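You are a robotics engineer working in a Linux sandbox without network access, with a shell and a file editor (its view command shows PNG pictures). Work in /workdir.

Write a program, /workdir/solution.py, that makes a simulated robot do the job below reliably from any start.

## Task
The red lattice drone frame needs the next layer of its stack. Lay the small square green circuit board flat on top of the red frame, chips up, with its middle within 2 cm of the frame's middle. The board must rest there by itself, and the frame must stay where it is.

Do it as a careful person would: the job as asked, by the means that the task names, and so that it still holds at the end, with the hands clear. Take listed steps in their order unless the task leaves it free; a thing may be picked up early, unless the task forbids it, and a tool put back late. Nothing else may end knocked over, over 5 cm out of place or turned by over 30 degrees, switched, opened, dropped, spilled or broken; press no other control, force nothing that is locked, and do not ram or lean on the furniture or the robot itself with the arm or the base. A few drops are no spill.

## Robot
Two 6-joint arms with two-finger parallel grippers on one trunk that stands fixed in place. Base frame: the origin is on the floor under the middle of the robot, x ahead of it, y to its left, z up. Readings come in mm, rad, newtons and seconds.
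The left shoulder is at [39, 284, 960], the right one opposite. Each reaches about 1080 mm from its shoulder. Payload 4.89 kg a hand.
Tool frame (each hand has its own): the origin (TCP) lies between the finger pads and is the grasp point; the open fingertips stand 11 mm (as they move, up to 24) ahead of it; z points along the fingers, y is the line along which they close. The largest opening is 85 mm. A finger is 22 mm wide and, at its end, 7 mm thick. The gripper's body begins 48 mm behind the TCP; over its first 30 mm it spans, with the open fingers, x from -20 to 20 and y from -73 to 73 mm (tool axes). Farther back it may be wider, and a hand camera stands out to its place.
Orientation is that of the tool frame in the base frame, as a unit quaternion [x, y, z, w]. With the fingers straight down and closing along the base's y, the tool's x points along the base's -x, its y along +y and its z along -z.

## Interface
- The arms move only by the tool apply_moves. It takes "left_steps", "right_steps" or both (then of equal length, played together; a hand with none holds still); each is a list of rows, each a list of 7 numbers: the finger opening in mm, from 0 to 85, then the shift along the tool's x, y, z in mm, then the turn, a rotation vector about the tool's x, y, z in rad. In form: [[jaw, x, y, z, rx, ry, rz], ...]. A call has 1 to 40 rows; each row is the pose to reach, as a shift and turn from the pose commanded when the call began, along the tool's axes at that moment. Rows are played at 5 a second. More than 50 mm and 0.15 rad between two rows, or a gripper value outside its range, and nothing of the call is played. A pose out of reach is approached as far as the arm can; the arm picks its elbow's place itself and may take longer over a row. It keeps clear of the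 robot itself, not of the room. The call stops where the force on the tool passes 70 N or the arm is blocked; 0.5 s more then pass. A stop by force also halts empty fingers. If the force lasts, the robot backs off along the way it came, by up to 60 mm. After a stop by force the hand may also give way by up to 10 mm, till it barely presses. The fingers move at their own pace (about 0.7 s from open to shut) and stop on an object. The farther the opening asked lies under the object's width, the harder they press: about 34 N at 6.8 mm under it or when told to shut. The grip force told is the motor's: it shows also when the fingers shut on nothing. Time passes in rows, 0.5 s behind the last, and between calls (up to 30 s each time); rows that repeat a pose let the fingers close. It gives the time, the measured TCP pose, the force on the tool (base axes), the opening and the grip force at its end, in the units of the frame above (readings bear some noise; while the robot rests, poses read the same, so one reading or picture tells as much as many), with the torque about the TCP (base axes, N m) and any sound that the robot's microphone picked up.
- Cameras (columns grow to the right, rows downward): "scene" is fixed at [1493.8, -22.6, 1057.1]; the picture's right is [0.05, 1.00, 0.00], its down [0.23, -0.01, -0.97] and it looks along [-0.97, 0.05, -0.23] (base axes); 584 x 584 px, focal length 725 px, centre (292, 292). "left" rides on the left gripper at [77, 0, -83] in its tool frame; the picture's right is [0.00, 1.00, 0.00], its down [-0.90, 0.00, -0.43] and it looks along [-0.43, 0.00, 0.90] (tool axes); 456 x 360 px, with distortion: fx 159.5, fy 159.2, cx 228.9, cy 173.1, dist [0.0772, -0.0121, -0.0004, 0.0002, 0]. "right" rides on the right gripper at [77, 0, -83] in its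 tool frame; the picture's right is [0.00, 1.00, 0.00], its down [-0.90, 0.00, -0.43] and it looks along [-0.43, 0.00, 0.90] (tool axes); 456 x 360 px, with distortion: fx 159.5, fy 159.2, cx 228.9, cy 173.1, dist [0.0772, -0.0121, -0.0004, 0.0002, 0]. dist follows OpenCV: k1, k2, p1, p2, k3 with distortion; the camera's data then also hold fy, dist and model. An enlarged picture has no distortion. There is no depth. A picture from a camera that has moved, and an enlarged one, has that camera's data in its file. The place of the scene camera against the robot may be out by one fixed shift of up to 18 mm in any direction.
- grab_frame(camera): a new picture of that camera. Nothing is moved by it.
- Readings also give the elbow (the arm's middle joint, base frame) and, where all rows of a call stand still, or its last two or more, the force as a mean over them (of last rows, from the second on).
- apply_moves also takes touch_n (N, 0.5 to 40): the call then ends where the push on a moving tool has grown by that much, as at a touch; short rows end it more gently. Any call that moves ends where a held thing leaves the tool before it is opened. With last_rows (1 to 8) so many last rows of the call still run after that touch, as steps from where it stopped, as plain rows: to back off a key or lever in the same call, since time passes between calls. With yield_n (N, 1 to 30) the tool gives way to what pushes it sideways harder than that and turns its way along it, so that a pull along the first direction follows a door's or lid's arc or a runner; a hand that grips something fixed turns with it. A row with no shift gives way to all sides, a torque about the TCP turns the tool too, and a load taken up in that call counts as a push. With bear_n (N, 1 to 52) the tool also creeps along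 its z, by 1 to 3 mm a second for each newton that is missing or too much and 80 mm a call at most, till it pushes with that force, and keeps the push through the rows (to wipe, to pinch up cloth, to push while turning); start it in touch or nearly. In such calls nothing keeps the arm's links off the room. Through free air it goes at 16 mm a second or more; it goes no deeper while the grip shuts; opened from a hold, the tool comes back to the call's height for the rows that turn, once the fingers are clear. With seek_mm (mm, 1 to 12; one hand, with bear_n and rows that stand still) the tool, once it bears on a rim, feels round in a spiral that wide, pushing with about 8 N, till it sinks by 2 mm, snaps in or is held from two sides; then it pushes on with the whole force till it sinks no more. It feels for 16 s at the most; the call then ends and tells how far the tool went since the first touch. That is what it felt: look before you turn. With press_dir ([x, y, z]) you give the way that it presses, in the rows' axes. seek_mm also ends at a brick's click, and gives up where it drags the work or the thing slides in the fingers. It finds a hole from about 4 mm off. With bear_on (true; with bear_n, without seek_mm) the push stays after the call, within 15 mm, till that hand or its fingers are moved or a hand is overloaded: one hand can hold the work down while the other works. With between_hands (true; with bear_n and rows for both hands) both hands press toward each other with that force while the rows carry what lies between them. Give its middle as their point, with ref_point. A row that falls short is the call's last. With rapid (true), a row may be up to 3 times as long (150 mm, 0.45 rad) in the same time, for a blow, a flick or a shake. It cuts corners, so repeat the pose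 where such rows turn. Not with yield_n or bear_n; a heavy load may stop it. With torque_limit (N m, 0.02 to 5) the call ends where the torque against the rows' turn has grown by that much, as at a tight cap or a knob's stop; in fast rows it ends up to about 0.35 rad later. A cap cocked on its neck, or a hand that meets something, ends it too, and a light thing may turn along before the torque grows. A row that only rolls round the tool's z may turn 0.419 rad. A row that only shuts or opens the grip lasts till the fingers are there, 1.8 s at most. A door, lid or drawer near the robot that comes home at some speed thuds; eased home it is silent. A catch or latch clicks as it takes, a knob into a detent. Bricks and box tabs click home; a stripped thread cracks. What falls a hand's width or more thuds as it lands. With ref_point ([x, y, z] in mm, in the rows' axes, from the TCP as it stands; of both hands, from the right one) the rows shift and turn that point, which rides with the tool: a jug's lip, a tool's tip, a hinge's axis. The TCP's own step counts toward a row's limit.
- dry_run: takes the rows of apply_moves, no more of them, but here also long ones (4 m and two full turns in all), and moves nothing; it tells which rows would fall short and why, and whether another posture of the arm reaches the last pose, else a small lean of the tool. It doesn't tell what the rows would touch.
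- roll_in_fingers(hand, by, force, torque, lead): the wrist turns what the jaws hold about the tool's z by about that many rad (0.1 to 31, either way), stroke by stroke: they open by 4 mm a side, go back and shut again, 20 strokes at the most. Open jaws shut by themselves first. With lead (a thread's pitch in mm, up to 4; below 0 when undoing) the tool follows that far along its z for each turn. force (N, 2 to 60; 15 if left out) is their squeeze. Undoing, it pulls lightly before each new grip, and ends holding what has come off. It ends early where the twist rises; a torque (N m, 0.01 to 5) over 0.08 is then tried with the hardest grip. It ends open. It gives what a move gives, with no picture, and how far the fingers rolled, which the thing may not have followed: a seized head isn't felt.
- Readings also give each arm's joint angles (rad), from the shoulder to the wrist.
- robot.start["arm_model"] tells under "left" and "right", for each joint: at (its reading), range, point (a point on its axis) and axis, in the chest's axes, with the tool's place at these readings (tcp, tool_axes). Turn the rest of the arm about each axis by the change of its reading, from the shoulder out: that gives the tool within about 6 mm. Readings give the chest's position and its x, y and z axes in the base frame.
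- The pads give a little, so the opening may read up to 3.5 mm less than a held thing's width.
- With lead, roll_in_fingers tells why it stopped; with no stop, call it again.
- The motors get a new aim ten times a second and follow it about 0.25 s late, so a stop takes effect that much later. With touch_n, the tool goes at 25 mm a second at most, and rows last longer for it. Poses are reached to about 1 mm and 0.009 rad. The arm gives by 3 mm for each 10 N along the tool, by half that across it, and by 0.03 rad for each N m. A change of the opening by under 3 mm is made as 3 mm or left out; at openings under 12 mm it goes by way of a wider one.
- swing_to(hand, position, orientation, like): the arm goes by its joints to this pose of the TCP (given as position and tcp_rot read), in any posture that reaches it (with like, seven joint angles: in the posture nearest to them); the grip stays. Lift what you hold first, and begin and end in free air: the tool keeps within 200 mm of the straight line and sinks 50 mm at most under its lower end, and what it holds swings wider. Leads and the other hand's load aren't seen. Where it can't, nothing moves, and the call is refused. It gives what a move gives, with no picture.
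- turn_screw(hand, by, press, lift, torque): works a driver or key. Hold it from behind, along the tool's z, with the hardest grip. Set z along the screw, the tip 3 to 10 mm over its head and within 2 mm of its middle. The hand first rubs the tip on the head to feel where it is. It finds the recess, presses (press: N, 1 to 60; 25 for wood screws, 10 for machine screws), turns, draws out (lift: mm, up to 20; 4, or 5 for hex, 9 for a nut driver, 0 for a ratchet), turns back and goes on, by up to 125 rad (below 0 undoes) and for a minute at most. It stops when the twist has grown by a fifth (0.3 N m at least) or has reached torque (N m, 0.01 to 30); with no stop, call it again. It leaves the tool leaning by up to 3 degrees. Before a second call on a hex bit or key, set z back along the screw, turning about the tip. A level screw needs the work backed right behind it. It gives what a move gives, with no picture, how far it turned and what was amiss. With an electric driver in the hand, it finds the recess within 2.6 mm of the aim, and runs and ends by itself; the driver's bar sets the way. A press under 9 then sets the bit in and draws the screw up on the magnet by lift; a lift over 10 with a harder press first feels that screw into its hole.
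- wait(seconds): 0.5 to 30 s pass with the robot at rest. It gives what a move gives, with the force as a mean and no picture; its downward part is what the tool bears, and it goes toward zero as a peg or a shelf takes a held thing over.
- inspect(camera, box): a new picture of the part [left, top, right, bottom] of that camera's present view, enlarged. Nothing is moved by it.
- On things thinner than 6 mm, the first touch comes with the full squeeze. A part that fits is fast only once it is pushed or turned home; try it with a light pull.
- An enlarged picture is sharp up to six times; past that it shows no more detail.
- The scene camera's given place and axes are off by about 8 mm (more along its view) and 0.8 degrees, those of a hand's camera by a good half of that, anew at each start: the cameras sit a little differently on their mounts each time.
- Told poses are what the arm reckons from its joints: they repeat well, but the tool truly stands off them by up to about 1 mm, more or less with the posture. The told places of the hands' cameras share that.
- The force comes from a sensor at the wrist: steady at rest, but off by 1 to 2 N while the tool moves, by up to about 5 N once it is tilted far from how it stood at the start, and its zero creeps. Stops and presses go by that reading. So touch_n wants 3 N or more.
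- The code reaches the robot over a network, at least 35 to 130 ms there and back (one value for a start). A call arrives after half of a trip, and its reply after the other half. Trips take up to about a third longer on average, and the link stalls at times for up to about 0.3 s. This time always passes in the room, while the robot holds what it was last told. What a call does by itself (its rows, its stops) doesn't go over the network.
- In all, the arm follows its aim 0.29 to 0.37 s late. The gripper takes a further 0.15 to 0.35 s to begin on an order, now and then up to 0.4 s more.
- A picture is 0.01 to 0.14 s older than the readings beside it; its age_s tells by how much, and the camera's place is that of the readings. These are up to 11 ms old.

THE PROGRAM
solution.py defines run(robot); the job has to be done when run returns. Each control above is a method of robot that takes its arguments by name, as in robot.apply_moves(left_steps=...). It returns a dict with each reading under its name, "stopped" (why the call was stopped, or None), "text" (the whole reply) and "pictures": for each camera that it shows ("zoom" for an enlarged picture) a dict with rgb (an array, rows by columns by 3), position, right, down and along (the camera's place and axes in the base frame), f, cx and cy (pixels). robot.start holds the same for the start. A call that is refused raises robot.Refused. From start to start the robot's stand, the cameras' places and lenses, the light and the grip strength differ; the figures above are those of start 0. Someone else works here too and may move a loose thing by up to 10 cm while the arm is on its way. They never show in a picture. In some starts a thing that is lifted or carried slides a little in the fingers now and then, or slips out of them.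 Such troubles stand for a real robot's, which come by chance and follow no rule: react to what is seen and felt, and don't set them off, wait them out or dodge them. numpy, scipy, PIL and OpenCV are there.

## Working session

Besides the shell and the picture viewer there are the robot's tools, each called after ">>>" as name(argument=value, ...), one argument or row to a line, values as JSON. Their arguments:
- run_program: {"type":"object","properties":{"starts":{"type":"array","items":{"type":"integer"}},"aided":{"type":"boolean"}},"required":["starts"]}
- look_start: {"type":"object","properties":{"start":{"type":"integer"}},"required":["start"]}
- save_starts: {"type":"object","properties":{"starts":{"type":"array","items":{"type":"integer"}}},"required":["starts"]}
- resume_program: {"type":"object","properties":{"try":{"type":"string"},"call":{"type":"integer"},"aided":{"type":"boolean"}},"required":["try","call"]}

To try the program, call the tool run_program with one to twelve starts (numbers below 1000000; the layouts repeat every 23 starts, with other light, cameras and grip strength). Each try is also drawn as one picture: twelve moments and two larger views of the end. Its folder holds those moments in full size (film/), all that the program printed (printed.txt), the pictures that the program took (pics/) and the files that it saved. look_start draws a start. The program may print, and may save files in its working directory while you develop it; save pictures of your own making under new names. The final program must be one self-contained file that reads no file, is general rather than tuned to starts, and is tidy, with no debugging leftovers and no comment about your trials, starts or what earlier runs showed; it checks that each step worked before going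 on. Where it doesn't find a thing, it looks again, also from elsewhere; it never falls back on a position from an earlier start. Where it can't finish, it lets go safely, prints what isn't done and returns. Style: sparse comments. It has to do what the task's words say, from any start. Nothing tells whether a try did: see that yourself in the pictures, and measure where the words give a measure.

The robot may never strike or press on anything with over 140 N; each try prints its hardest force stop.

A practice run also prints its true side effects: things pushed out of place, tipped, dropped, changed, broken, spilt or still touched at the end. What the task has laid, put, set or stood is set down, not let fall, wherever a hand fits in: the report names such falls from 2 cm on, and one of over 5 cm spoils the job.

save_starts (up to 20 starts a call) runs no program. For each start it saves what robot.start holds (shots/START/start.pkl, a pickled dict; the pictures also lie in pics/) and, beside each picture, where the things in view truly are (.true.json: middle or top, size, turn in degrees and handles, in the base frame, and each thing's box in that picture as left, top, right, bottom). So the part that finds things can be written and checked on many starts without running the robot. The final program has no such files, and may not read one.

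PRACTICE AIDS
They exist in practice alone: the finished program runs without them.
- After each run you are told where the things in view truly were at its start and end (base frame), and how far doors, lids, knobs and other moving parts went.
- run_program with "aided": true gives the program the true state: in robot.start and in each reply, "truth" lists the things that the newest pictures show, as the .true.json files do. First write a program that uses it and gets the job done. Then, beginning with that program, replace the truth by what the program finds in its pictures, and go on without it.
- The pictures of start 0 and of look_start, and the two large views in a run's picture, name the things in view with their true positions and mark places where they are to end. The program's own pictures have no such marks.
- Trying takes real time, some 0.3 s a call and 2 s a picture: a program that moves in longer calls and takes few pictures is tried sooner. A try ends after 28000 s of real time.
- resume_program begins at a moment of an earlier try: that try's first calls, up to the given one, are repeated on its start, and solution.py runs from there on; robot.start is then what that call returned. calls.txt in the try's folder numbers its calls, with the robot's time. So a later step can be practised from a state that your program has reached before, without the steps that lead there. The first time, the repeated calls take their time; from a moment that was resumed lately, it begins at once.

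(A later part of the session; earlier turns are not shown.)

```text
play left [ 803.  -139.4  876.7] [ 797.  -125.7  878.3] 85.1 0.2 [0.3, -0.8, -1.4] 3 19.1 None None
Setback: the left hand did not get to its place
Not done: the board does not lie on the frame.
play left [510.  479.9 986.3] [511.3 480.4 987. ] 85.1 0.1 [0.7, -0.8, -0.9] 26 25.1 None None

start 3: the program ran to its end; ended at 79 s after 51 calls; force stops 0; side effects: none; picture: runs/007_start3/film.png
truly, at the start (base frame, mm): speed controller board middle [820.0, -200.0, 753.0], turned 0.0 degrees; red printed frame middle [875.0, 121.0, 769.0], turned 0.0 degrees; black case lid middle [653.0, -191.0, 761.0], turned to 180.0 degrees (shut 0.0, open 180.0); rolled wrist strap middle [702.0, -99.0, 762.0], turned -6.0 degrees; propeller nut middle [907.0, -209.0, 787.0], turned 0.0 degrees; clockwise green propeller middle [917.0, -204.0, 780.0], turned 0.0 degrees; rear right motor middle [907.0, -209.0, 772.0], turned to 0.0 degrees (shut 0.0, open 360.0); black case middle [675.0, -55.0, 766.0], turned -6.0 degrees; lens hood middle [704.0, -46.0, 765.0], turned -6.0 degrees; olive printed frame middle [824.0, -78.0, 762.0], turned 0.0 degrees; rear right ducted propeller middle [846.0, 281.0, 780.0], turned to 0.0 degrees (shut 0.0, open 360.0); hex driver middle [570.0, 231.0, 759.0], turned 88.0 degrees; rear left ducted propeller middle [847.0, 360.0, 780.0], turned to 0.0 degrees (shut 0.0, open 360.0); hex driver middle [535.0, 221.0, 759.0], turned 92.0 degrees; nut tray middle [525.0, 370.0, 758.0], turned 0.0 degrees; ducted mini drone middle [869.0, 320.0, 783.0], turned -1.0 degrees
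truly, at the end (base frame, mm): speed controller board middle [870.0, 123.0, 791.0], turned 45.0 degrees; red printed frame middle [875.0, 121.0, 769.0], turned 0.0 degrees; hex driver middle [570.0, 231.0, 759.0], turned 88.0 degrees; hex driver middle [535.0, 221.0, 759.0], turned 92.0 degrees; nut driver middle [500.0, 202.0, 759.0], turned 86.0 degrees; black case lid middle [653.0, -191.0, 761.0], turned to 180.0 degrees (shut 0.0, open 180.0); rear left ducted propeller middle [847.0, 360.0, 780.0], turned to 0.0 degrees (shut 0.0, open 360.0)
truly, parts that move: black case lid turns from 0 (shut) to 180 (open) degrees: 180 at the start, 180 to 180 on the way, 180 at the end; rear right motor turns from 0 (shut) to 360 (open) degrees: 0 at the start, 0 to 0 on the way, 0 at the end; rear right ducted propeller turns from 0 (shut) to 360 (open) degrees: 0 at the start, 0 to 0 on the way, 0 at the end; rear left ducted propeller turns from 0 (shut) to 360 (open) degrees: 0 at the start, 0 to 0 on the way, 0 at the end; front right ducted propeller turns from 0 (shut) to 360 (open) degrees: 0 at the start, 0 to 0 on the way, 0 at the end; front left ducted propeller turns from 0 (shut) to 360 (open) degrees: 0 at the start, 0 to 0 on the way, 0 at the end; kitchen scale tare button slides from 0 (shut) to 2 (open) mm: -0 at the start, -0 to -0 on the way, -0 at the end; record button slides from 0 (shut) to 2 (open) mm: -0 at the start, -0 to -0 on the way, -0 at the end
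))
spot [675.  130.  749.3]
bare [(np.float64(124.0), np.float32(1.0)), (np.float64(-146.0), np.float32(1.0))]
play left [673.7 130.3 839.3] [673.9 130.2 839.6] 68.4 0.0 [0.3, -0.3, -0.1] 8 52.5 None None
play left [673.7 130.3 791.1] [673.3 130.5 790.6] 68.4 0.0 [0.0, -0.8, -0.1] 3 53.9 None None
pregrasp [673.1 131.9 751. ] [33.6  1.1] [ 1.2  0.8 22.6] (True, np.float64(0.3124084846170014))
play left [673.1 131.9 754. ] [673.8 131.4 766.6] 68.4 0.2 [-0.6, -1.4, 1.9] 14 57.0 stopped in row 12 (left hand): the force on the tool changed by as much as was asked; the commanded pose now lies on the row's line, as far along as the tool got None
    TRUTH speed [674.0, 130.0, 753.0] 34.0 0 [750.0, 756.0]
play left [673.8 131.4 772. ] [673.2 131.5 772.3] 42.0 19.5 [-0.1, -0.7, -0.8] 6 59.6 None None
in hand left [ 1.4  0.3 20.1] [-90.6   1.7  -0.1] (True, np.float64(0.3427462822636134))
    TRUTH speed [675.0, 130.0, 804.0] 34.0 0 [802.0, 807.0]
play left [673.2 131.5 824.3] [674.  131.1 823.9] 42.0 20.0 [-0.2, -0.6, -0.3] 6 61.6 None None
in hand left [ 1.  -0.5 23.7] [89.5  1.   0.4] (True, np.float64(0.3727182705295842))
    TRUTH speed [675.0, 130.0, 804.0] 34.0 0 [801.0, 807.0]
in hand left [ 1.  -0.5 23.8] [-90.5   1.1   0.1] (True, np.float64(0.37383225621280236))
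    TRUTH speed [870.0, 121.0, 805.0] 45.0 0 [802.0, 808.0]
play left [869.9 121.9 825.3] [868.8 122.1 824.5] 42.0 19.6 [0.2, -0.7, -0.6] 11 64.9 None None
frame [872.3 121.4 747.7] -0.52 (np.float64(0.9613259668508287), np.float64(0.6306620209059234))
    TRUTH speed [870.0, 123.0, 792.0] 45.0 0 [789.0, 795.0]
play left [868.4 124.  807.3] [869.3 124.4 810.8] 42.0 19.7 [-0.3, -1.0, 0.4] 6 67.2 stopped in row 6 (left hand): the force on the tool changed by as much as was asked; the commanded pose now lies on the row's line, as far along as the tool got None
set down [ 0.9  0.4 -2.5] True
    TRUTH speed [870.0, 123.0, 791.0] 45.0 1 [788.0, 795.0]
play left [869.3 124.4 810.8] [869.2 124.4 810.8] 58.0 0.0 [0.0, -1.1, -0.3] 6 69.5 None None
play left [869.2 124.4 870.8] [868.7 123.9 871.4] 58.0 0.1 [-0.6, -0.9, -0.5] 6 71.4 None None
play left [860.9 126.8 879.5] [861.4 126.  878.9] 84.8 0.1 [0.5, -0.9, -0.4] 7 73.5 None None
board left [868.  123.9 785.7] [-135.9    0.4] (True, np.float64(0.2548508522579241))
seated [-4.4  3.7 38.8] 0.37 [872.3 120.1 747. ]
Done: the board lies on top of the frame.
play left [ 509.9  479.9 1034.5] [ 510.4  481.5 1033.7] 84.8 0.1 [0.5, 0.0, -0.2] 21 79.0 None None

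start 4: the program ran to its end; ended at 45 s after 35 calls; force stops 0; side effects: none; picture: runs/007_start4/film.png
truly, at the start (base frame, mm): speed controller board middle [820.0, -100.0, 753.0], turned 0.0 degrees; red printed frame middle [875.0, 221.0, 769.0], turned 0.0 degrees; hex driver middle [570.0, 331.0, 759.0], turned 88.0 degrees; grey case zip middle [782.0, 335.0, 771.0], slid to -0.0 (shut 0.0, open 143.0); hex driver middle [535.0, 321.0, 759.0], turned 92.0 degrees; failed print middle [771.0, 220.0, 757.0], turned 0.0 degrees; black case lid middle [653.0, -91.0, 761.0], turned to 180.0 degrees (shut 0.0, open 180.0); black case zip middle [627.0, 121.0, 770.0], slid to 0.0 (shut 0.0, open 98.0); nut driver middle [500.0, 302.0, 759.0], turned 86.0 degrees; record button middle [735.0, 124.0, 771.0], slid to -0.0 (shut 0.0, open 2.0); rear right ducted propeller middle [846.0, 381.0, 780.0], turned to 0.0 degrees (shut 0.0, open 360.0); action camera middle [732.0, 134.0, 762.0], turned -20.0 degrees; ducted mini drone middle [869.0, 420.0, 783.0], turned -1.0 degrees; nut tray middle [525.0, 470.0, 758.0], turned 0.0 degrees; grey case middle [853.0, 428.0, 767.0], turned 1.0 degrees; front right ducted propeller middle [901.0, 381.0, 780.0], turned to 0.0 degrees (shut 0.0, open 360.0)
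truly, at the end (base frame, mm): speed controller board middle [870.0, 222.0, 791.0], turned -45.0 degrees; red printed frame middle [875.0, 221.0, 769.0], turned 0.0 degrees; hex driver middle [570.0, 331.0, 759.0], turned 88.0 degrees; hex driver middle [535.0, 321.0, 759.0], turned 92.0 degrees; grey case zip middle [782.0, 335.0, 771.0], slid to -0.0 (shut 0.0, open 143.0); rear left ducted propeller middle [847.0, 460.0, 780.0], turned to 0.0 degrees (shut 0.0, open 360.0); rear right ducted propeller middle [846.0, 381.0, 780.0], turned to 0.0 degrees (shut 0.0, open 360.0); grey case middle [853.0, 428.0, 767.0], turned 1.0 degrees; ducted mini drone middle [869.0, 420.0, 783.0], turned -1.0 degrees; failed print middle [771.0, 220.0, 757.0], turned 0.0 degrees; black case zip middle [627.0, 121.0, 770.0], slid to 0.0 (shut 0.0, open 98.0)
truly, parts that move: grey case zip slides from 0 (shut) to 143 (open) mm: -0 at the start, -0 to -0 on the way, -0 at the end; black case lid turns from 0 (shut) to 180 (open) degrees: 180 at the start, 180 to 180 on the way, 180 at the end; black case zip slides from 0 (shut) to 98 (open) mm: 0 at the start, 0 to 0 on the way, 0 at the end; record button slides from 0 (shut) to 2 (open) mm: -0 at the start, -0 to -0 on the way, -0 at the end; rear right ducted propeller turns from 0 (shut) to 360 (open) degrees: 0 at the start, 0 to 0 on the way, 0 at the end; front right ducted propeller turns from 0 (shut) to 360 (open) degrees: 0 at the start, 0 to 0 on the way, 0 at the end; rear left motor turns from 0 (shut) to 360 (open) degrees: -0 at the start, -0 to -0 on the way, -0 at the end; front left yellow propeller turns from 0 (shut) to 360 (open) degrees: 0 at the start, 0 to 0 on the way, 0 at the end
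6.2 None None
pregrasp [ 823.3 -102.8  748.2] [0.1 1.3] [-1.2  1.2 24. ] (True, np.float64(0.256830390011382))
play left [ 823.3 -102.8  751.1] [ 822.  -103.   766.4] 68.4 0.6 [-1.2, 0.5, 0.9] 15 19.4 stopped in row 12 (left hand): the force on the tool changed by as much as was asked; the commanded pose now lies on the row's line, as far along as the tool got None
    TRUTH speed [819.0, -104.0, 753.0] 0.0 0 [750.0, 756.0]
play left [ 822.  -103.   771.8] [ 821.9 -102.8  772. ] 42.0 18.5 [0.5, -0.2, 2.2] 6 22.2 None None
in hand left [-0.2 -3.4 23.1] [-0.4  1.4 -0.3] (True, np.float64(0.2575539852422504))
    TRUTH speed [818.0, -102.0, 804.0] 0.0 0 [801.0, 807.0]
play left [ 821.9 -102.8  824. ] [ 820.8 -101.3  822.9] 42.0 18.7 [-0.1, 0.4, -0.4] 6 24.5 None None
in hand left [-0.1 -0.5 22.8] [179.7   0.8  -0.2] (True, np.float64(0.2870868572999899))
in hand left [-0.1 -0.4 22.9] [179.7   0.8  -0.4] (True, np.float64(0.28803591026172076))
    TRUTH speed [871.0, 219.0, 806.0] -45.0 1 [803.0, 809.0]
play left [871.3 217.9 824.1] [872.7 217.2 825.4] 42.0 18.7 [-0.2, 0.0, 0.3] 18 29.2 None None
frame [875.9 217.8 748. ] 0.33 (np.float64(0.9696969696969697), np.float64(0.6898954703832753))
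in hand left [-0.3 -0.3 22.8] [-0.2  1.2 -0.3] (True, np.float64(0.2686539807680435))
    TRUTH speed [869.0, 222.0, 805.0] -45.0 0 [802.0, 808.0]
play left [870.9 221.2 824. ] [870.7 220.5 824. ] 42.0 18.9 [-0.5, -0.1, -0.2] 3 31.0 None None
frame [875.7 217.7 748.2] 0.27 (np.float64(0.9593908629441624), np.float64(0.686411149825784))
    TRUTH speed [870.0, 222.0, 792.0] -45.0 0 [789.0, 795.0]
play left [870.7 221.1 806. ] [871.3 221.  811.2] 42.0 18.6 [-0.1, 0.3, 1.4] 7 33.4 stopped in row 7 (left hand): the force on the tool changed by as much as was asked; the commanded pose now lies on the row's line, as far along as the tool got None
set down [ 0.6 -0.1 -0.8] True
    TRUTH speed [870.0, 222.0, 791.0] -45.0 1 [788.0, 795.0]
play left [871.3 221.  811.2] [871.3 221.  811.2] 57.9 0.1 [0.1, 0.3, 0.4] 6 35.7 None None
play left [871.3 221.  871.2] [871.  221.  870.8] 57.9 0.0 [0.1, 0.5, -0.2] 5 37.4 None None
play left [864.3 222.3 879.2] [864.5 222.3 879.6] 85.2 0.0 [0.2, 0.9, -0.3] 8 39.7 None None
board left [872.2 221.5 785.7] [135.3   1.2] (True, np.float64(0.1945528414092445))
seated [-4.4  3.1 38.4] 1.24 [876.6 218.4 747.4]
Done: the board lies on top of the frame.
play left [ 510.   480.  1006.1] [ 509.8  480.1 1006.6] 85.2 0.0 [0.0, 0.4, -0.2] 18 44.6 None None

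start 5: the program ran to its end; ended at 33 s after 28 calls; force stops 0; side effects: none; picture: runs/007_start5/film.png
truly, at the start (base frame, mm): speed controller board middle [820.0, -150.0, 753.0], turned 0.0 degrees; red printed frame middle [875.0, 171.0, 769.0], turned 0.0 degrees; hex driver middle [570.0, 281.0, 759.0], turned 88.0 degrees; grey case zip middle [782.0, 285.0, 771.0], slid to -0.0 (shut 0.0, open 143.0); hex driver middle [535.0, 271.0, 759.0], turned 92.0 degrees; failed print middle [771.0, 170.0, 757.0], turned 0.0 degrees; black case zip middle [627.0, 71.0, 770.0], slid to 0.0 (shut 0.0, open 98.0); nut driver middle [500.0, 252.0, 759.0], turned 86.0 degrees; action camera middle [732.0, 84.0, 762.0], turned -20.0 degrees; rear right ducted propeller middle [846.0, 331.0, 780.0], turned to 0.0 degrees (shut 0.0, open 360.0); nut tray middle [525.0, 420.0, 758.0], turned 0.0 degrees; black case lid middle [653.0, -141.0, 761.0], turned to 180.0 degrees (shut 0.0, open 180.0); lens hood middle [704.0, 4.0, 765.0], turned -6.0 degrees; grey case middle [853.0, 378.0, 767.0], turned 1.0 degrees; rear left ducted propeller middle [847.0, 410.0, 780.0], turned to 0.0 degrees (shut 0.0, open 360.0); ducted mini drone middle [869.0, 370.0, 783.0], turned -1.0 degrees
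truly, at the end (base frame, mm): speed controller board middle [820.0, -150.0, 753.0], turned 0.0 degrees; red printed frame middle [875.0, 171.0, 769.0], turned 0.0 degrees; nut tray middle [525.0, 420.0, 758.0], turned 0.0 degrees; kitchen scale middle [570.0, 545.0, 759.0], turned -90.0 degrees; flight battery middle [595.0, 680.0, 765.0], turned 90.0 degrees; flight battery middle [525.0, 700.0, 765.0], turned 90.0 degrees; hex driver middle [570.0, 281.0, 759.0], turned 88.0 degrees; hex driver middle [535.0, 271.0, 759.0], turned 92.0 degrees; nut driver middle [500.0, 252.0, 759.0], turned 86.0 degrees; flight battery middle [665.0, 720.0, 765.0], turned 90.0 degrees; grey case zip middle [782.0, 285.0, 771.0], slid to -0.0 (shut 0.0, open 143.0); grey case lid middle [851.0, 557.0, 760.0], turned to 180.0 degrees (shut 0.0, open 180.0); rear right ducted propeller middle [846.0, 331.0, 780.0], turned to 0.0 degrees (shut 0.0, open 360.0); grey case middle [853.0, 378.0, 767.0], turned 1.0 degrees
truly, parts that move: grey case zip slides from 0 (shut) to 143 (open) mm: -0 at the start, -0 to -0 on the way, -0 at the end; black case zip slides from 0 (shut) to 98 (open) mm: 0 at the start, 0 to 0 on the way, 0 at the end; rear right ducted propeller turns from 0 (shut) to 360 (open) degrees: 0 at the start, 0 to 0 on the way, 0 at the end; black case lid turns from 0 (shut) to 180 (open) degrees: 180 at the start, 180 to 180 on the way, 180 at the end; rear left ducted propeller turns from 0 (shut) to 360 (open) degrees: 0 at the start, 0 to 0 on the way, 0 at the end; front right ducted propeller turns from 0 (shut) to 360 (open) degrees: 0 at the start, 0 to 0 on the way, 0 at the end; front left ducted propeller turns from 0 (shut) to 360 (open) degrees: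 0 at the start, 0 to 0 on the way, 0 at the end; rear right motor turns from 0 (shut) to 360 (open) degrees: 0 at the start, 0 to 0 on the way, 0 at the end
 2 (row 2: joint 3 at its end (1 is at the shoulder); short by 9.0 mm and 0.087 rad)
play left [ 801.9 -136.6  877.3] [ 791.5 -130.9  862.5] 85.2 0.1 [0.3, 0.1, -0.1] 5 20.0 None None
Setback: the left hand did not get to its place
    TEXT left hand out of reach, approached as far as the arm can: row 2 (row 2: joint 3 at its end (1 is at the shoulder); short by 11.0 mm and 0.122 rad)
play left [ 801.9 -136.6  877.3] [ 792.7 -131.5  866. ] 85.2 0.1 [0.1, 0.1, -0.3] 4 21.1 None None
Setback: the left hand did not get to its place
    TEXT left hand out of reach, approached as far as the arm can: row 2 (row 2: joint 3 at its end (1 is at the shoulder); short by 10.0 mm and 0.087 rad)
play left [ 801.9 -136.6  877.3] [ 792.7 -131.3  868. ] 85.2 0.0 [0.0, 0.0, -0.2] 4 22.2 None None
Setback: the left hand did not get to its place
    TEXT left hand out of reach, approached as far as the arm can: row 1 (row 1: joint 3 at its end (1 is at the shoulder); short by 6.0 mm and 0.052 rad)
play left [ 801.9 -136.6  877.3] [ 793.  -130.3  869.1] 85.2 0.0 [-0.2, -0.3, -0.3] 3 23.0 None None
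Setback: the left hand did not get to its place
    TEXT left hand out of reach, approached as far as the arm can: row 1 (row 1: joint 3 at its end (1 is at the shoulder); short by 6.0 mm and 0.035 rad)
play left [ 801.9 -136.6  877.3] [ 793.7 -130.7  870.1] 85.2 0.1 [0.0, 0.0, -0.4] 3 23.9 None None
Setback: the left hand did not get to its place
    TEXT left hand out of reach, approached as far as the arm can: row 1 (row 1: joint 3 at its end (1 is at the shoulder); short by 6.0 mm and 0.035 rad)
play left [ 801.9 -136.6  877.3] [ 793.5 -130.6  871.1] 85.2 0.2 [-0.2, 0.0, -0.4] 3 24.7 None None
Setback: the left hand did not get to its place
    TEXT left hand out of reach, approached as far as the arm can: row 1 (row 1: joint 3 at its end (1 is at the shoulder); short by 6.0 mm and 0.035 rad)
play left [ 801.9 -136.6  877.3] [ 793.5 -130.6  871. ] 85.2 0.1 [-0.2, 0.2, -0.1] 3 25.6 None None
Setback: the left hand did not get to its place
    TEXT left hand out of reach, approached as far as the arm can: row 1 (row 1: joint 3 at its end (1 is at the shoulder); short by 6.0 mm and 0.035 rad)
play left [ 801.9 -136.6  877.3] [ 793.5 -130.7  872.2] 85.2 0.0 [0.2, 0.2, -0.4] 3 26.5 None None
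Setback: the left hand did not get to its place
Not done: the board does not lie on the frame.
play left [ 510.   479.9 1024.3] [ 508.4  479.2 1022.6] 85.2 0.1 [0.3, -0.3, -0.1] 27 32.5 None None

start 6: the program ran to its end; ended at 83 s after 58 calls; force stops 0; side effects: none; picture: runs/007_start6/film.png
truly, at the start (base frame, mm): speed controller board middle [820.0, -200.0, 753.0], turned 0.0 degrees; red printed frame middle [875.0, 121.0, 769.0], turned 0.0 degrees; grey case zip middle [782.0, 235.0, 771.0], slid to -0.0 (shut 0.0, open 143.0); rear right ducted propeller middle [846.0, 281.0, 780.0], turned to 0.0 degrees (shut 0.0, open 360.0); rear left ducted propeller middle [847.0, 360.0, 780.0], turned to 0.0 degrees (shut 0.0, open 360.0); nut tray middle [525.0, 370.0, 758.0], turned 0.0 degrees; hex driver middle [570.0, 231.0, 759.0], turned 88.0 degrees; grey case middle [853.0, 328.0, 767.0], turned 1.0 degrees; ducted mini drone middle [869.0, 320.0, 783.0], turned -1.0 degrees; hex driver middle [535.0, 221.0, 759.0], turned 92.0 degrees; mini drone power button middle [905.0, 320.0, 794.0], slid to -0.0 (shut 0.0, open 2.0); kitchen scale middle [570.0, 495.0, 759.0], turned -90.0 degrees; kitchen scale tare button middle [508.0, 453.0, 769.0], slid to -0.0 (shut 0.0, open 2.0); black case lid middle [653.0, -191.0, 761.0], turned to 180.0 degrees (shut 0.0, open 180.0); front right ducted propeller middle [901.0, 281.0, 780.0], turned to 0.0 degrees (shut 0.0, open 360.0); front left ducted propeller middle [901.0, 359.0, 780.0], turned to 0.0 degrees (shut 0.0, open 360.0)
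truly, at the end (base frame, mm): speed controller board middle [870.0, 123.0, 791.0], turned 45.0 degrees; red printed frame middle [875.0, 121.0, 769.0], turned 0.0 degrees; nut tray middle [525.0, 370.0, 758.0], turned 0.0 degrees; hex driver middle [570.0, 231.0, 759.0], turned 88.0 degrees; hex driver middle [535.0, 221.0, 759.0], turned 92.0 degrees; nut driver middle [500.0, 202.0, 759.0], turned 86.0 degrees; black case lid middle [653.0, -191.0, 761.0], turned to 180.0 degrees (shut 0.0, open 180.0); grey case lid middle [851.0, 507.0, 760.0], turned to 180.0 degrees (shut 0.0, open 180.0); rear left ducted propeller middle [847.0, 360.0, 780.0], turned to 0.0 degrees (shut 0.0, open 360.0); grey case zip middle [782.0, 235.0, 771.0], slid to -0.0 (shut 0.0, open 143.0)
truly, parts that move: grey case zip slides from 0 (shut) to 143 (open) mm: -0 at the start, -0 to -0 on the way, -0 at the end; rear right ducted propeller turns from 0 (shut) to 360 (open) degrees: 0 at the start, 0 to 0 on the way, 0 at the end; rear left ducted propeller turns from 0 (shut) to 360 (open) degrees: 0 at the start, 0 to 0 on the way, 0 at the end; mini drone power button slides from 0 (shut) to 2 (open) mm: -0 at the start, -0 to -0 on the way, -0 at the end; kitchen scale tare button slides from 0 (shut) to 2 (open) mm: -0 at the start, -0 to -0 on the way, -0 at the end; black case lid turns from 0 (shut) to 180 (open) degrees: 180 at the start, 180 to 180 on the way, 180 at the end; front right ducted propeller turns from 0 (shut) to 360 (open) degrees: 0 at the start, 0 to 0 on the way, 0 at the end; front left ducted propeller turns from 0 (shut) to 360 (open) degrees: 0 at the start, 0 to 0 on the way, 0 at the end
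 -0.2] 3 56.5 None None
pregrasp [679.5 131.5 748.8] [-145.1    0.3] [ 0.2  0.2 26.2] (True, np.float64(0.2413608979232343))
play left [679.5 131.5 751.8] [679.1 131.2 766.7] 68.5 0.0 [0.4, -0.2, 1.0] 16 59.7 stopped in row 12 (left hand): the force on the tool changed by as much as was asked; the commanded pose now lies on the row's line, as far along as the tool got None
    TRUTH speed [679.0, 131.0, 753.0] 35.0 0 [750.0, 756.0]
play left [679.1 131.2 772.1] [678.9 130.8 772.4] 41.9 43.6 [-0.4, -0.4, 0.1] 6 62.3 None None
in hand left [ 0.4  4.4 23.6] [-89.8  -0.3   0.6] (True, np.float64(0.28139805178956934))
    TRUTH speed [679.0, 131.0, 804.0] 35.0 0 [801.0, 807.0]
play left [678.9 130.8 824.4] [678.8 131.  823.8] 41.9 43.4 [-0.8, 0.0, -1.0] 6 64.3 None None
in hand left [-0.   0.1 22.5] [-89.7  -0.3   0.2] (True, np.float64(0.26341485966102074))
in hand left [-0.   0.1 22.5] [90.3 -0.3  0.5] (True, np.float64(0.2683115283712504))
    TRUTH speed [875.0, 126.0, 805.0] 45.0 0 [802.0, 808.0]
play left [875.  125.7 824.4] [875.2 126.2 824.4] 41.9 43.9 [-0.4, -0.6, -0.2] 11 67.6 None None
frame [875.3 118.9 748.5] 0.52 (np.float64(0.9651741293532339), np.float64(0.7003484320557491))
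in hand left [-0.3 -0.1 23. ] [90.3  0.6  0.7] (True, np.float64(0.2728957358908099))
    TRUTH speed [869.0, 122.0, 805.0] 45.0 0 [802.0, 808.0]
play left [870.2 122.1 824.6] [870.  121.9 824.4] 41.9 43.4 [-0.1, -0.3, -0.2] 3 69.3 None None
frame [875.6 119.2 748.9] 0.54 (np.float64(0.9685863874345549), np.float64(0.6655052264808362))
    TRUTH speed [870.0, 123.0, 792.0] 45.0 0 [789.0, 795.0]
play left [870.4 122.4 806.6] [870.6 122.7 811.7] 41.9 43.6 [0.2, -0.4, 1.4] 7 71.7 stopped in row 7 (left hand): the force on the tool changed by as much as was asked; the commanded pose now lies on the row's line, as far along as the tool got None
set down [ 0.2  0.3 -0.9] True
    TRUTH speed [870.0, 123.0, 791.0] 45.0 1 [788.0, 795.0]
play left [870.6 122.7 811.7] [870.5 122.7 811.7] 58.2 0.0 [-0.1, 0.0, 0.5] 6 74.0 None None
play left [870.5 122.7 871.7] [870.5 122.2 871.2] 58.9 0.0 [-0.6, 0.3, -0.8] 5 75.7 None None
play left [864.6 124.4 879.6] [864.5 124.6 880. ] 85.1 0.0 [0.0, 0.4, 0.0] 7 77.8 None None
board left [871.8 122.4 786.9] [-134.1    1.6] (True, np.float64(0.1903117745364512))
seated [-4.7  3.7 38.5] 1.6 [876.5 118.7 748.4]
Done: the board lies on top of the frame.
play left [ 510.   480.  1013.9] [ 508.5  478.2 1014.7] 85.1 0.1 [0.5, -0.5, -0.7] 20 83.1 None None

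start 7: the program ran to its end; ended at 93 s after 78 calls; force stops 0; side effects: none; picture: runs/007_start7/film.png
truly, at the start (base frame, mm): speed controller board middle [820.0, -100.0, 753.0], turned 0.0 degrees; red printed frame middle [875.0, 221.0, 769.0], turned 0.0 degrees; grey case zip middle [782.0, 335.0, 771.0], slid to -0.0 (shut 0.0, open 143.0); black case lid middle [653.0, -91.0, 761.0], turned to 180.0 degrees (shut 0.0, open 180.0); hex driver middle [570.0, 331.0, 759.0], turned 88.0 degrees; rear right ducted propeller middle [846.0, 381.0, 780.0], turned to 0.0 degrees (shut 0.0, open 360.0); hex driver middle [535.0, 321.0, 759.0], turned 92.0 degrees; rear left ducted propeller middle [847.0, 460.0, 780.0], turned to 0.0 degrees (shut 0.0, open 360.0); failed print middle [771.0, 220.0, 757.0], turned 0.0 degrees; ducted mini drone middle [869.0, 420.0, 783.0], turned -1.0 degrees; grey case middle [853.0, 428.0, 767.0], turned 1.0 degrees; nut tray middle [525.0, 470.0, 758.0], turned 0.0 degrees; front right ducted propeller middle [901.0, 381.0, 780.0], turned to 0.0 degrees (shut 0.0, open 360.0); nut driver middle [500.0, 302.0, 759.0], turned 86.0 degrees; front left ducted propeller middle [901.0, 459.0, 780.0], turned to 0.0 degrees (shut 0.0, open 360.0); rolled wrist strap middle [702.0, 1.0, 762.0], turned -6.0 degrees
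truly, at the end (base frame, mm): speed controller board middle [820.0, -100.0, 753.0], turned 0.0 degrees; red printed frame middle [875.0, 221.0, 769.0], turned 0.0 degrees; nut tray middle [525.0, 470.0, 758.0], turned 0.0 degrees; kitchen scale middle [570.0, 595.0, 759.0], turned -90.0 degrees; hex driver middle [570.0, 331.0, 759.0], turned 88.0 degrees; hex driver middle [535.0, 321.0, 759.0], turned 92.0 degrees; nut driver middle [500.0, 302.0, 759.0], turned 86.0 degrees; flight battery middle [595.0, 730.0, 765.0], turned 90.0 degrees; flight battery middle [525.0, 750.0, 765.0], turned 90.0 degrees; grey case zip middle [782.0, 335.0, 771.0], slid to -0.0 (shut 0.0, open 143.0); rear left ducted propeller middle [847.0, 460.0, 780.0], turned to 0.0 degrees (shut 0.0, open 360.0); flight battery middle [665.0, 770.0, 765.0], turned 90.0 degrees; rear right ducted propeller middle [846.0, 381.0, 780.0], turned to 0.0 degrees (shut 0.0, open 360.0); grey case middle [853.0, 428.0, 767.0], turned 1.0 degrees; ducted mini drone middle [869.0, 420.0, 783.0], turned -1.0 degrees; grey case lid middle [851.0, 607.0, 760.0], turned to 180.0 degrees (shut 0.0, open 180.0)
truly, parts that move: grey case zip slides from 0 (shut) to 143 (open) mm: -0 at the start, -0 to -0 on the way, -0 at the end; black case lid turns from 0 (shut) to 180 (open) degrees: 180 at the start, 180 to 180 on the way, 180 at the end; rear right ducted propeller turns from 0 (shut) to 360 (open) degrees: 0 at the start, 0 to 0 on the way, 0 at the end; rear left ducted propeller turns from 0 (shut) to 360 (open) degrees: 0 at the start, 0 to 0 on the way, 0 at the end; front right ducted propeller turns from 0 (shut) to 360 (open) degrees: 0 at the start, 0 to 0 on the way, 0 at the end; front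 left ducted propeller turns from 0 (shut) to 360 (open) degrees: 0 at the start, 0 to 0 on the way, 0 at the end; black case zip slides from 0 (shut) to 98 (open) mm: 0 at the start, 0 to 0 on the way, 0 at the end; rear left motor turns from 0 (shut) to 360 (open) degrees: -0 at the start, -0 to -0 on the way, -0 at the end
2, 0.3, -0.4] 3 63.9 None None
play left [796.2 -83.4 880.7] [797.4 -84.  880.9] 85.1 0.1 [-0.2, -0.1, -0.7] 7 66.1 None None
board left [ 825.  -102.8  749.4] [179.7   1.7] (True, np.float64(0.21918070934837475))
spot [685.  225.  750.7]
bare [(np.float64(180.0), np.float32(1.0)), (np.float64(90.0), np.float32(1.0))]
    TEXT left hand out of reach, approached as far as the arm can: row 6 (row 6: joint 3 at its end (1 is at the shoulder); short by 6.0 mm and 0.052 rad)
play left [ 825.  -102.8  840.7] [816.8 -97.4 849.2] 68.3 0.0 [-0.2, 0.1, 0.2] 9 68.3 None None
Setback: the left hand did not get to its place
play left [816.8 -97.4 849.2] [817.  -97.2 849.2] 68.3 0.1 [-0.3, 0.0, 0.4] 6 70.2 None None
play left [817.  -97.2 860.7] [815.6 -96.8 861.1] 68.3 0.1 [-0.1, -0.1, -0.5] 3 71.7 None None
play left [796.  -83.2 880.7] [797.6 -83.2 880.5] 85.1 0.0 [0.3, -0.1, -0.6] 7 73.8 None None
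board left [ 825.2 -102.8  749.3] [179.6   1.7] (True, np.float64(0.2214668942793955))
spot [685.  225.  750.7]
bare [(np.float64(180.0), np.float32(1.0)), (np.float64(90.0), np.float32(1.0))]
    TEXT left hand out of reach, approached as far as the arm can: row 6 (row 6: joint 3 at its end (1 is at the shoulder); short by 6.0 mm and 0.052 rad)
play left [ 825.2 -102.8  840.7] [816.9 -97.5 849.7] 68.3 0.0 [-0.5, 0.4, 0.2] 9 76.0 None None
Setback: the left hand did not get to its place
play left [816.9 -97.5 849.7] [816.9 -97.4 849.5] 68.3 0.1 [-0.3, 0.2, 0.2] 6 77.9 None None
play left [816.9 -97.4 860.7] [815.9 -96.9 860.9] 68.3 0.0 [-0.3, -0.1, -0.7] 3 79.4 None None
play left [796.1 -83.3 880.7] [797.3 -84.  880.7] 85.1 0.0 [0.2, 0.2, -0.4] 7 81.5 None None
board left [ 825.3 -102.8  749.3] [-0.4  1.8] (True, np.float64(0.22532522230782087))
spot [685.  225.  750.7]
bare [(np.float64(180.0), np.float32(1.0)), (np.float64(90.0), np.float32(1.0))]
    TEXT left hand out of reach, approached as far as the arm can: row 6 (row 6: joint 3 at its end (1 is at the shoulder); short by 6.0 mm and 0.052 rad)
play left [ 825.3 -102.8  840.7] [816.6 -97.3 849.2] 68.3 0.1 [0.1, -0.2, 0.1] 9 83.8 None None
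Setback: the left hand did not get to its place
play left [816.6 -97.3 849.2] [816.6 -97.3 849.1] 68.3 0.0 [-0.2, 0.2, 0.1] 6 85.7 None None
play left [816.6 -97.3 860.7] [815.6 -96.9 860.2] 68.3 0.0 [0.0, -0.1, -0.4] 3 87.2 None None
Not done: the board does not lie on the frame.
play left [ 509.9  480.2 1018. ] [ 510.5  479.3 1020.7] 85.1 0.1 [0.0, -0.2, -0.6] 26 93.1 None None

start 8: the program ran to its end; ended at 27 s after 22 calls; force stops 0; side effects: none; picture: runs/007_start8/film.png
truly, at the start (base frame, mm): speed controller board middle [820.0, -150.0, 753.0], turned 0.0 degrees; red printed frame middle [875.0, 171.0, 769.0], turned 0.0 degrees; hex driver middle [570.0, 281.0, 759.0], turned 88.0 degrees; hex driver middle [535.0, 271.0, 759.0], turned 92.0 degrees; nut driver middle [500.0, 252.0, 759.0], turned 86.0 degrees; black case lid middle [653.0, -141.0, 761.0], turned to 180.0 degrees (shut 0.0, open 180.0); nut tray middle [525.0, 420.0, 758.0], turned 0.0 degrees; black case zip middle [627.0, 71.0, 770.0], slid to 0.0 (shut 0.0, open 98.0); propeller nut middle [907.0, -159.0, 787.0], turned 0.0 degrees; clockwise green propeller middle [917.0, -154.0, 780.0], turned 0.0 degrees; rear right motor middle [907.0, -159.0, 772.0], turned to 0.0 degrees (shut 0.0, open 360.0); grey case zip middle [782.0, 285.0, 771.0], slid to -0.0 (shut 0.0, open 143.0); kitchen scale tare button middle [508.0, 503.0, 769.0], slid to -0.0 (shut 0.0, open 2.0); failed print middle [771.0, 170.0, 757.0], turned 0.0 degrees; rolled wrist strap middle [702.0, -49.0, 762.0], turned -6.0 degrees; action camera middle [732.0, 84.0, 762.0], turned -20.0 degrees
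truly, at the end (base frame, mm): speed controller board middle [820.0, -150.0, 753.0], turned 0.0 degrees; red printed frame middle [875.0, 171.0, 769.0], turned 0.0 degrees; nut tray middle [525.0, 420.0, 758.0], turned 0.0 degrees; hex driver middle [570.0, 281.0, 759.0], turned 88.0 degrees; hex driver middle [535.0, 271.0, 759.0], turned 92.0 degrees; nut driver middle [500.0, 252.0, 759.0], turned 86.0 degrees; grey case zip middle [782.0, 285.0, 771.0], slid to -0.0 (shut 0.0, open 143.0); rear right ducted propeller middle [846.0, 331.0, 780.0], turned to 0.0 degrees (shut 0.0, open 360.0)
truly, parts that move: black case lid turns from 0 (shut) to 180 (open) degrees: 180 at the start, 180 to 180 on the way, 180 at the end; black case zip slides from 0 (shut) to 98 (open) mm: 0 at the start, 0 to 0 on the way, 0 at the end; rear right motor turns from 0 (shut) to 360 (open) degrees: 0 at the start, 0 to 0 on the way, 0 at the end; grey case zip slides from 0 (shut) to 143 (open) mm: -0 at the start, -0 to -0 on the way, -0 at the end; kitchen scale tare button slides from 0 (shut) to 2 (open) mm: -0 at the start, -0 to -0 on the way, -0 at the end; rear right ducted propeller turns from 0 (shut) to 360 (open) degrees: 0 at the start, 0 to 0 on the way, 0 at the end; rear left ducted propeller turns from 0 (shut) to 360 (open) degrees: 0 at the start, 0 to 0 on the way, 0 at the end; front right ducted propeller turns from 0 (shut) to 360 (open) degrees: 0 at the start, 0 to 0 on the way, 0 at the end
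1 (row 1: joint 3 at its end (1 is at the shoulder); short by 10.0 mm and 0.052 rad)
play left [ 804.  -137.7  882.3] [ 785.2 -137.6  873.6] 85.1 0.0 [-0.7, -0.4, 0.2] 3 14.9 None None
Setback: the left hand did not get to its place
    TEXT left hand out of reach, approached as far as the arm can: row 1 (row 1: joint 3 at its end (1 is at the shoulder); short by 9.0 mm and 0.035 rad)
play left [ 804.  -137.7  882.3] [ 785.7 -137.2  874.5] 85.1 0.1 [-0.2, -0.4, 0.3] 3 15.8 None None
Setback: the left hand did not get to its place
    TEXT left hand out of reach, approached as far as the arm can: row 1 (row 1: joint 3 at its end (1 is at the shoulder); short by 9.0 mm and 0.035 rad)
play left [ 804.  -137.7  882.3] [ 787.3 -136.7  874.6] 85.1 0.3 [-0.7, -0.1, 0.4] 3 16.6 None None
Setback: the left hand did not get to its place
    TEXT left hand out of reach, approached as far as the arm can: row 1 (row 1: joint 3 at its end (1 is at the shoulder); short by 8.0 mm and 0.035 rad)
play left [ 804.  -137.7  882.3] [ 788.1 -135.3  875.2] 85.1 0.0 [-0.9, -0.4, 0.6] 3 17.5 None None
Setback: the left hand did not get to its place
    TEXT left hand out of reach, approached as far as the arm can: row 1 (row 1: joint 3 at its end (1 is at the shoulder); short by 8.0 mm and 0.035 rad)
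play left [ 804.  -137.7  882.3] [ 789.3 -135.   876. ] 85.1 0.1 [-0.5, -0.2, 0.5] 3 18.4 None None
Setback: the left hand did not get to its place
    TEXT left hand out of reach, approached as far as the arm can: row 1 (row 1: joint 3 at its end (1 is at the shoulder); short by 7.0 mm and 0.017 rad)
play left [ 804.  -137.7  882.3] [ 790.  -134.6  877.2] 85.1 0.1 [-0.2, 0.0, 0.2] 3 19.2 None None
Setback: the left hand did not get to its place
    TEXT left hand out of reach, approached as far as the arm can: row 1 (row 1: joint 3 at its end (1 is at the shoulder); short by 7.0 mm and 0.017 rad)
play left [ 804.  -137.7  882.3] [ 790.3 -134.3  876.7] 85.1 0.1 [0.0, -0.2, 0.3] 3 20.1 None None
Setback: the left hand did not get to its place
    TEXT left hand out of reach, approached as far as the arm can: row 1 (row 1: joint 3 at its end (1 is at the shoulder); short by 7.0 mm and 0.017 rad)
play left [ 804.  -137.7  882.3] [ 791.1 -134.   877.9] 85.1 0.1 [-0.6, -0.2, 0.5] 3 20.9 None None
Setback: the left hand did not get to its place
Not done: the board does not lie on the frame.
play left [ 510.1  479.9 1035.2] [ 511.3  480.4 1035.8] 85.1 0.1 [-0.4, -0.4, 0.3] 27 27.0 None None

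start 9: the program ran to its end; ended at 24 s after 26 calls; force stops 0; side effects: none; picture: runs/007_start9/film.png
truly, at the start (base frame, mm): speed controller board middle [820.0, -200.0, 753.0], turned 0.0 degrees; red printed frame middle [875.0, 121.0, 769.0], turned 0.0 degrees; grey case zip middle [782.0, 235.0, 771.0], slid to -0.0 (shut 0.0, open 143.0); rear right ducted propeller middle [846.0, 281.0, 780.0], turned to 0.0 degrees (shut 0.0, open 360.0); black case lid middle [653.0, -191.0, 761.0], turned to 180.0 degrees (shut 0.0, open 180.0); rear left ducted propeller middle [847.0, 360.0, 780.0], turned to 0.0 degrees (shut 0.0, open 360.0); ducted mini drone middle [869.0, 320.0, 783.0], turned -1.0 degrees; grey case middle [853.0, 328.0, 767.0], turned 1.0 degrees; front right ducted propeller middle [901.0, 281.0, 780.0], turned to 0.0 degrees (shut 0.0, open 360.0); hex driver middle [570.0, 231.0, 759.0], turned 88.0 degrees; front left ducted propeller middle [901.0, 359.0, 780.0], turned to 0.0 degrees (shut 0.0, open 360.0); failed print middle [771.0, 120.0, 757.0], turned 0.0 degrees; hex driver middle [535.0, 221.0, 759.0], turned 92.0 degrees; nut tray middle [525.0, 370.0, 758.0], turned 0.0 degrees; rolled wrist strap middle [702.0, -99.0, 762.0], turned -6.0 degrees; nut driver middle [500.0, 202.0, 759.0], turned 86.0 degrees
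truly, at the end (base frame, mm): speed controller board middle [820.0, -200.0, 753.0], turned 0.0 degrees; red printed frame middle [875.0, 121.0, 769.0], turned 0.0 degrees; kitchen scale tare button middle [508.0, 453.0, 769.0], slid to -0.0 (shut 0.0, open 2.0); kitchen scale middle [570.0, 495.0, 759.0], turned -90.0 degrees; nut tray middle [525.0, 370.0, 758.0], turned 0.0 degrees; flight battery middle [525.0, 650.0, 765.0], turned 90.0 degrees; flight battery middle [595.0, 630.0, 765.0], turned 90.0 degrees; hex driver middle [570.0, 231.0, 759.0], turned 88.0 degrees; hex driver middle [535.0, 221.0, 759.0], turned 92.0 degrees; nut driver middle [500.0, 202.0, 759.0], turned 86.0 degrees; black case lid middle [653.0, -191.0, 761.0], turned to 180.0 degrees (shut 0.0, open 180.0); grey case lid middle [851.0, 507.0, 760.0], turned to 180.0 degrees (shut 0.0, open 180.0); rear left ducted propeller middle [847.0, 360.0, 780.0], turned to 0.0 degrees (shut 0.0, open 360.0); grey case zip middle [782.0, 235.0, 771.0], slid to -0.0 (shut 0.0, open 143.0); grey case middle [853.0, 328.0, 767.0], turned 1.0 degrees; rear right ducted propeller middle [846.0, 281.0, 780.0], turned to 0.0 degrees (shut 0.0, open 360.0)
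truly, parts that move: grey case zip slides from 0 (shut) to 143 (open) mm: -0 at the start, -0 to -0 on the way, -0 at the end; rear right ducted propeller turns from 0 (shut) to 360 (open) degrees: 0 at the start, 0 to 0 on the way, 0 at the end; black case lid turns from 0 (shut) to 180 (open) degrees: 180 at the start, 180 to 180 on the way, 180 at the end; rear left ducted propeller turns from 0 (shut) to 360 (open) degrees: 0 at the start, 0 to 0 on the way, 0 at the end; front right ducted propeller turns from 0 (shut) to 360 (open) degrees: 0 at the start, 0 to 0 on the way, 0 at the end; front left ducted propeller turns from 0 (shut) to 360 (open) degrees: 0 at the start, 0 to 0 on the way, 0 at the end; kitchen scale tare button slides from 0 (shut) to 2 (open) mm: -0 at the start, -0 to -0 on the way, -0 at the end; front left yellow propeller turns from 0 (shut) to 360 (open) degrees: 0 at the start, 0 to 0 on the way, 0 at the end
arm can: row 1 (row 1: joint 3 at its end (1 is at the shoulder); short by 19.0 mm and 0.017 rad)
play left [ 787.2 -168.7  872.2] [ 792.8 -124.9  885.2] 85.3 0.0 [0.1, 0.3, 0.1] 3 10.4 None None
Setback: the left hand did not get to its place
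    TEXT left hand out of reach, approached as far as the arm can: row 1 (row 1: joint 3 at its end (1 is at the shoulder); short by 19.0 mm and 0.017 rad)
play left [ 787.2 -168.7  872.2] [ 791.1 -128.5  884. ] 85.3 0.1 [0.2, 0.1, 0.0] 3 11.4 None None
Setback: the left hand did not get to its place
    TEXT left hand out of reach, approached as far as the arm can: row 1 (row 1: joint 3 at its end (1 is at the shoulder); short by 18.0 mm and 0.017 rad)
play left [ 787.2 -168.7  872.2] [ 789.9 -131.2  882.5] 85.3 0.0 [0.0, 0.4, 0.1] 3 12.4 None None
Setback: the left hand did not get to its place
    TEXT left hand out of reach, approached as far as the arm can: row 1 (row 1: joint 3 at its end (1 is at the shoulder); short by 16.0 mm and 0.017 rad)
play left [ 787.2 -168.7  872.2] [ 788.5 -133.8  881.3] 85.3 0.0 [0.1, 0.4, 0.2] 3 13.4 None None
Setback: the left hand did not get to its place
    TEXT left hand out of reach, approached as far as the arm can: row 1 (row 1: joint 3 at its end (1 is at the shoulder); short by 15.0 mm and 0.017 rad)
play left [ 787.2 -168.7  872.2] [ 787.2 -136.6  880.3] 85.3 0.0 [0.4, 0.4, -0.4] 3 14.4 None None
Setback: the left hand did not get to its place
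    TEXT left hand out of reach, approached as far as the arm can: row 1 (row 1: joint 3 at its end (1 is at the shoulder); short by 14.0 mm and 0.017 rad)
play left [ 787.2 -168.7  872.2] [ 786.6 -138.9  879.2] 85.3 0.0 [0.1, 0.9, 0.3] 3 15.4 None None
Setback: the left hand did not get to its place
    TEXT left hand out of reach, approached as far as the arm can: row 1 (row 1: joint 3 at its end (1 is at the shoulder); short by 13.0 mm and 0.017 rad)
play left [ 787.2 -168.7  872.2] [ 785.6 -140.9  878.4] 85.3 0.1 [0.3, 0.0, 0.0] 3 16.4 None None
Setback: the left hand did not get to its place
    TEXT left hand out of reach, approached as far as the arm can: row 1 (row 1: joint 3 at its end (1 is at the shoulder); short by 12.0 mm and 0.017 rad)
play left [ 787.1 -168.7  872.2] [ 784.5 -142.6  877.3] 85.3 0.0 [0.4, 0.4, 0.0] 3 17.4 None None
Setback: the left hand did not get to its place
Not done: the board does not lie on the frame.
play left [509.9 479.9 982.6] [510.2 479.4 982.3] 85.3 0.1 [0.1, -0.1, 0.7] 27 23.5 None None

start 10: the program ran to its end; ended at 95 s after 78 calls; force stops 0; side effects: none; picture: runs/007_start10/film.png
truly, at the start (base frame, mm): speed controller board middle [820.0, -100.0, 753.0], turned 0.0 degrees; red printed frame middle [875.0, 221.0, 769.0], turned 0.0 degrees; grey case zip middle [782.0, 335.0, 771.0], slid to -0.0 (shut 0.0, open 143.0); hex driver middle [570.0, 331.0, 759.0], turned 88.0 degrees; black case lid middle [653.0, -91.0, 761.0], turned to 180.0 degrees (shut 0.0, open 180.0); hex driver middle [535.0, 321.0, 759.0], turned 92.0 degrees; rear right ducted propeller middle [846.0, 381.0, 780.0], turned to 0.0 degrees (shut 0.0, open 360.0); failed print middle [771.0, 220.0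, 757.0], turned 0.0 degrees; nut driver middle [500.0, 302.0, 759.0], turned 86.0 degrees; rear left ducted propeller middle [847.0, 460.0, 780.0], turned to 0.0 degrees (shut 0.0, open 360.0); black case zip middle [627.0, 121.0, 770.0], slid to 0.0 (shut 0.0, open 98.0); record button middle [735.0, 124.0, 771.0], slid to -0.0 (shut 0.0, open 2.0); ducted mini drone middle [869.0, 420.0, 783.0], turned -1.0 degrees; action camera middle [732.0, 134.0, 762.0], turned -20.0 degrees; nut tray middle [525.0, 470.0, 758.0], turned 0.0 degrees; grey case middle [853.0, 428.0, 767.0], turned 1.0 degrees
truly, at the end (base frame, mm): speed controller board middle [820.0, -100.0, 753.0], turned 0.0 degrees; red printed frame middle [875.0, 221.0, 769.0], turned 0.0 degrees; nut tray middle [525.0, 470.0, 758.0], turned 0.0 degrees; hex driver middle [570.0, 331.0, 759.0], turned 88.0 degrees; hex driver middle [535.0, 321.0, 759.0], turned 92.0 degrees; nut driver middle [500.0, 302.0, 759.0], turned 86.0 degrees; grey case zip middle [782.0, 335.0, 771.0], slid to -0.0 (shut 0.0, open 143.0); rear right ducted propeller middle [846.0, 381.0, 780.0], turned to 0.0 degrees (shut 0.0, open 360.0); grey case middle [853.0, 428.0, 767.0], turned 1.0 degrees; ducted mini drone middle [869.0, 420.0, 783.0], turned -1.0 degrees
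truly, parts that move: grey case zip slides from 0 (shut) to 143 (open) mm: -0 at the start, -0 to -0 on the way, -0 at the end; black case lid turns from 0 (shut) to 180 (open) degrees: 180 at the start, 180 to 180 on the way, 180 at the end; rear right ducted propeller turns from 0 (shut) to 360 (open) degrees: 0 at the start, 0 to 0 on the way, 0 at the end; rear left ducted propeller turns from 0 (shut) to 360 (open) degrees: 0 at the start, 0 to 0 on the way, 0 at the end; black case zip slides from 0 (shut) to 98 (open) mm: 0 at the start, 0 to 0 on the way, 0 at the end; record button slides from 0 (shut) to 2 (open) mm: -0 at the start, -0 to -0 on the way, -0 at the end; front right ducted propeller turns from 0 (shut) to 360 (open) degrees: 0 at the start, 0 to 0 on the way, 0 at the end; rear left motor turns from 0 (shut) to 360 (open) degrees: -0 at the start, -0 to -0 on the way, -0 at the end
-92.3 851.4] 68.4 0.1 [-0.6, 0.8, -0.2] 3 64.5 None None
play left [799.6 -79.2 871.8] [800.9 -80.2 871.9] 85.2 0.1 [-0.4, 0.5, -0.2] 7 66.6 None None
board left [827.2 -98.  739.6] [-179.9    0.9] (True, np.float64(0.2889892233937859))
spot [685.  235.  741.8]
bare [(np.float64(-180.0), np.float32(1.0)), (np.float64(90.0), np.float32(1.0))]
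    TEXT left hand out of reach, approached as far as the arm can: row 7 (row 7: joint 3 at its end (1 is at the shoulder); short by 7.0 mm and 0.07 rad)
play left [827.2 -98.  831.8] [821.8 -93.9 836.9] 68.4 0.0 [-0.2, 1.1, 0.4] 9 69.3 None None
Setback: the left hand did not get to its place
play left [821.8 -93.9 836.9] [821.8 -93.8 837.7] 68.4 0.0 [-0.8, 0.8, -0.1] 6 71.2 None None
play left [821.8 -93.8 851.8] [820.8 -92.9 851.8] 68.4 0.1 [0.1, 0.2, -0.2] 3 72.7 None None
play left [800.9 -79.8 871.8] [802.2 -80.9 871.7] 85.2 0.1 [-0.2, 0.5, -0.8] 8 75.0 None None
board left [827.5 -98.  739.3] [0.  1.3] (True, np.float64(0.2815017468990374))
spot [685.  235.  741.8]
bare [(np.float64(-180.0), np.float32(1.0)), (np.float64(90.0), np.float32(1.0))]
    TEXT left hand out of reach, approached as far as the arm can: row 7 (row 7: joint 3 at its end (1 is at the shoulder); short by 7.0 mm and 0.07 rad)
play left [827.5 -98.  831.8] [821.7 -94.  837.3] 68.4 0.0 [-0.4, 0.6, 0.1] 9 77.4 None None
Setback: the left hand did not get to its place
play left [821.7 -94.  837.3] [821.7 -94.2 837.2] 68.4 0.0 [-0.5, 0.7, -0.1] 6 79.3 None None
play left [821.7 -94.2 851.8] [820.2 -93.4 851.9] 68.4 0.1 [-0.4, 1.3, -0.5] 3 80.8 None None
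play left [800.8 -79.9 871.8] [801.8 -80.8 871.9] 85.2 0.1 [0.3, 0.7, 0.0] 8 83.1 None None
board left [827.4 -98.1 739.5] [180.    1.3] (True, np.float64(0.2920429189436272))
spot [685.  235.  741.8]
bare [(np.float64(180.0), np.float32(1.0)), (np.float64(90.0), np.float32(1.0))]
    TEXT left hand out of reach, approached as far as the arm can: row 7 (row 7: joint 3 at its end (1 is at the shoulder); short by 7.0 mm and 0.07 rad)
play left [827.4 -98.1 831.8] [822.4 -94.5 837.2] 68.4 0.0 [-0.3, 0.6, 0.7] 9 85.6 None None
Setback: the left hand did not get to its place
play left [822.4 -94.5 837.2] [822.5 -94.5 837.4] 68.4 0.0 [-0.6, 0.7, 0.7] 6 87.5 None None
play left [822.5 -94.5 851.8] [821.3 -93.8 851.7] 68.4 0.0 [-0.4, 0.8, 0.1] 3 89.0 None None
Not done: the board does not lie on the frame.
play left [ 509.9  480.1 1019.9] [ 509.2  478.3 1023. ] 85.2 0.0 [-0.4, 0.8, 0.2] 26 94.9 None None

start 11: the program ran to its end; ended at 30 s after 25 calls; force stops 0; side effects: none; picture: runs/007_start11/film.png
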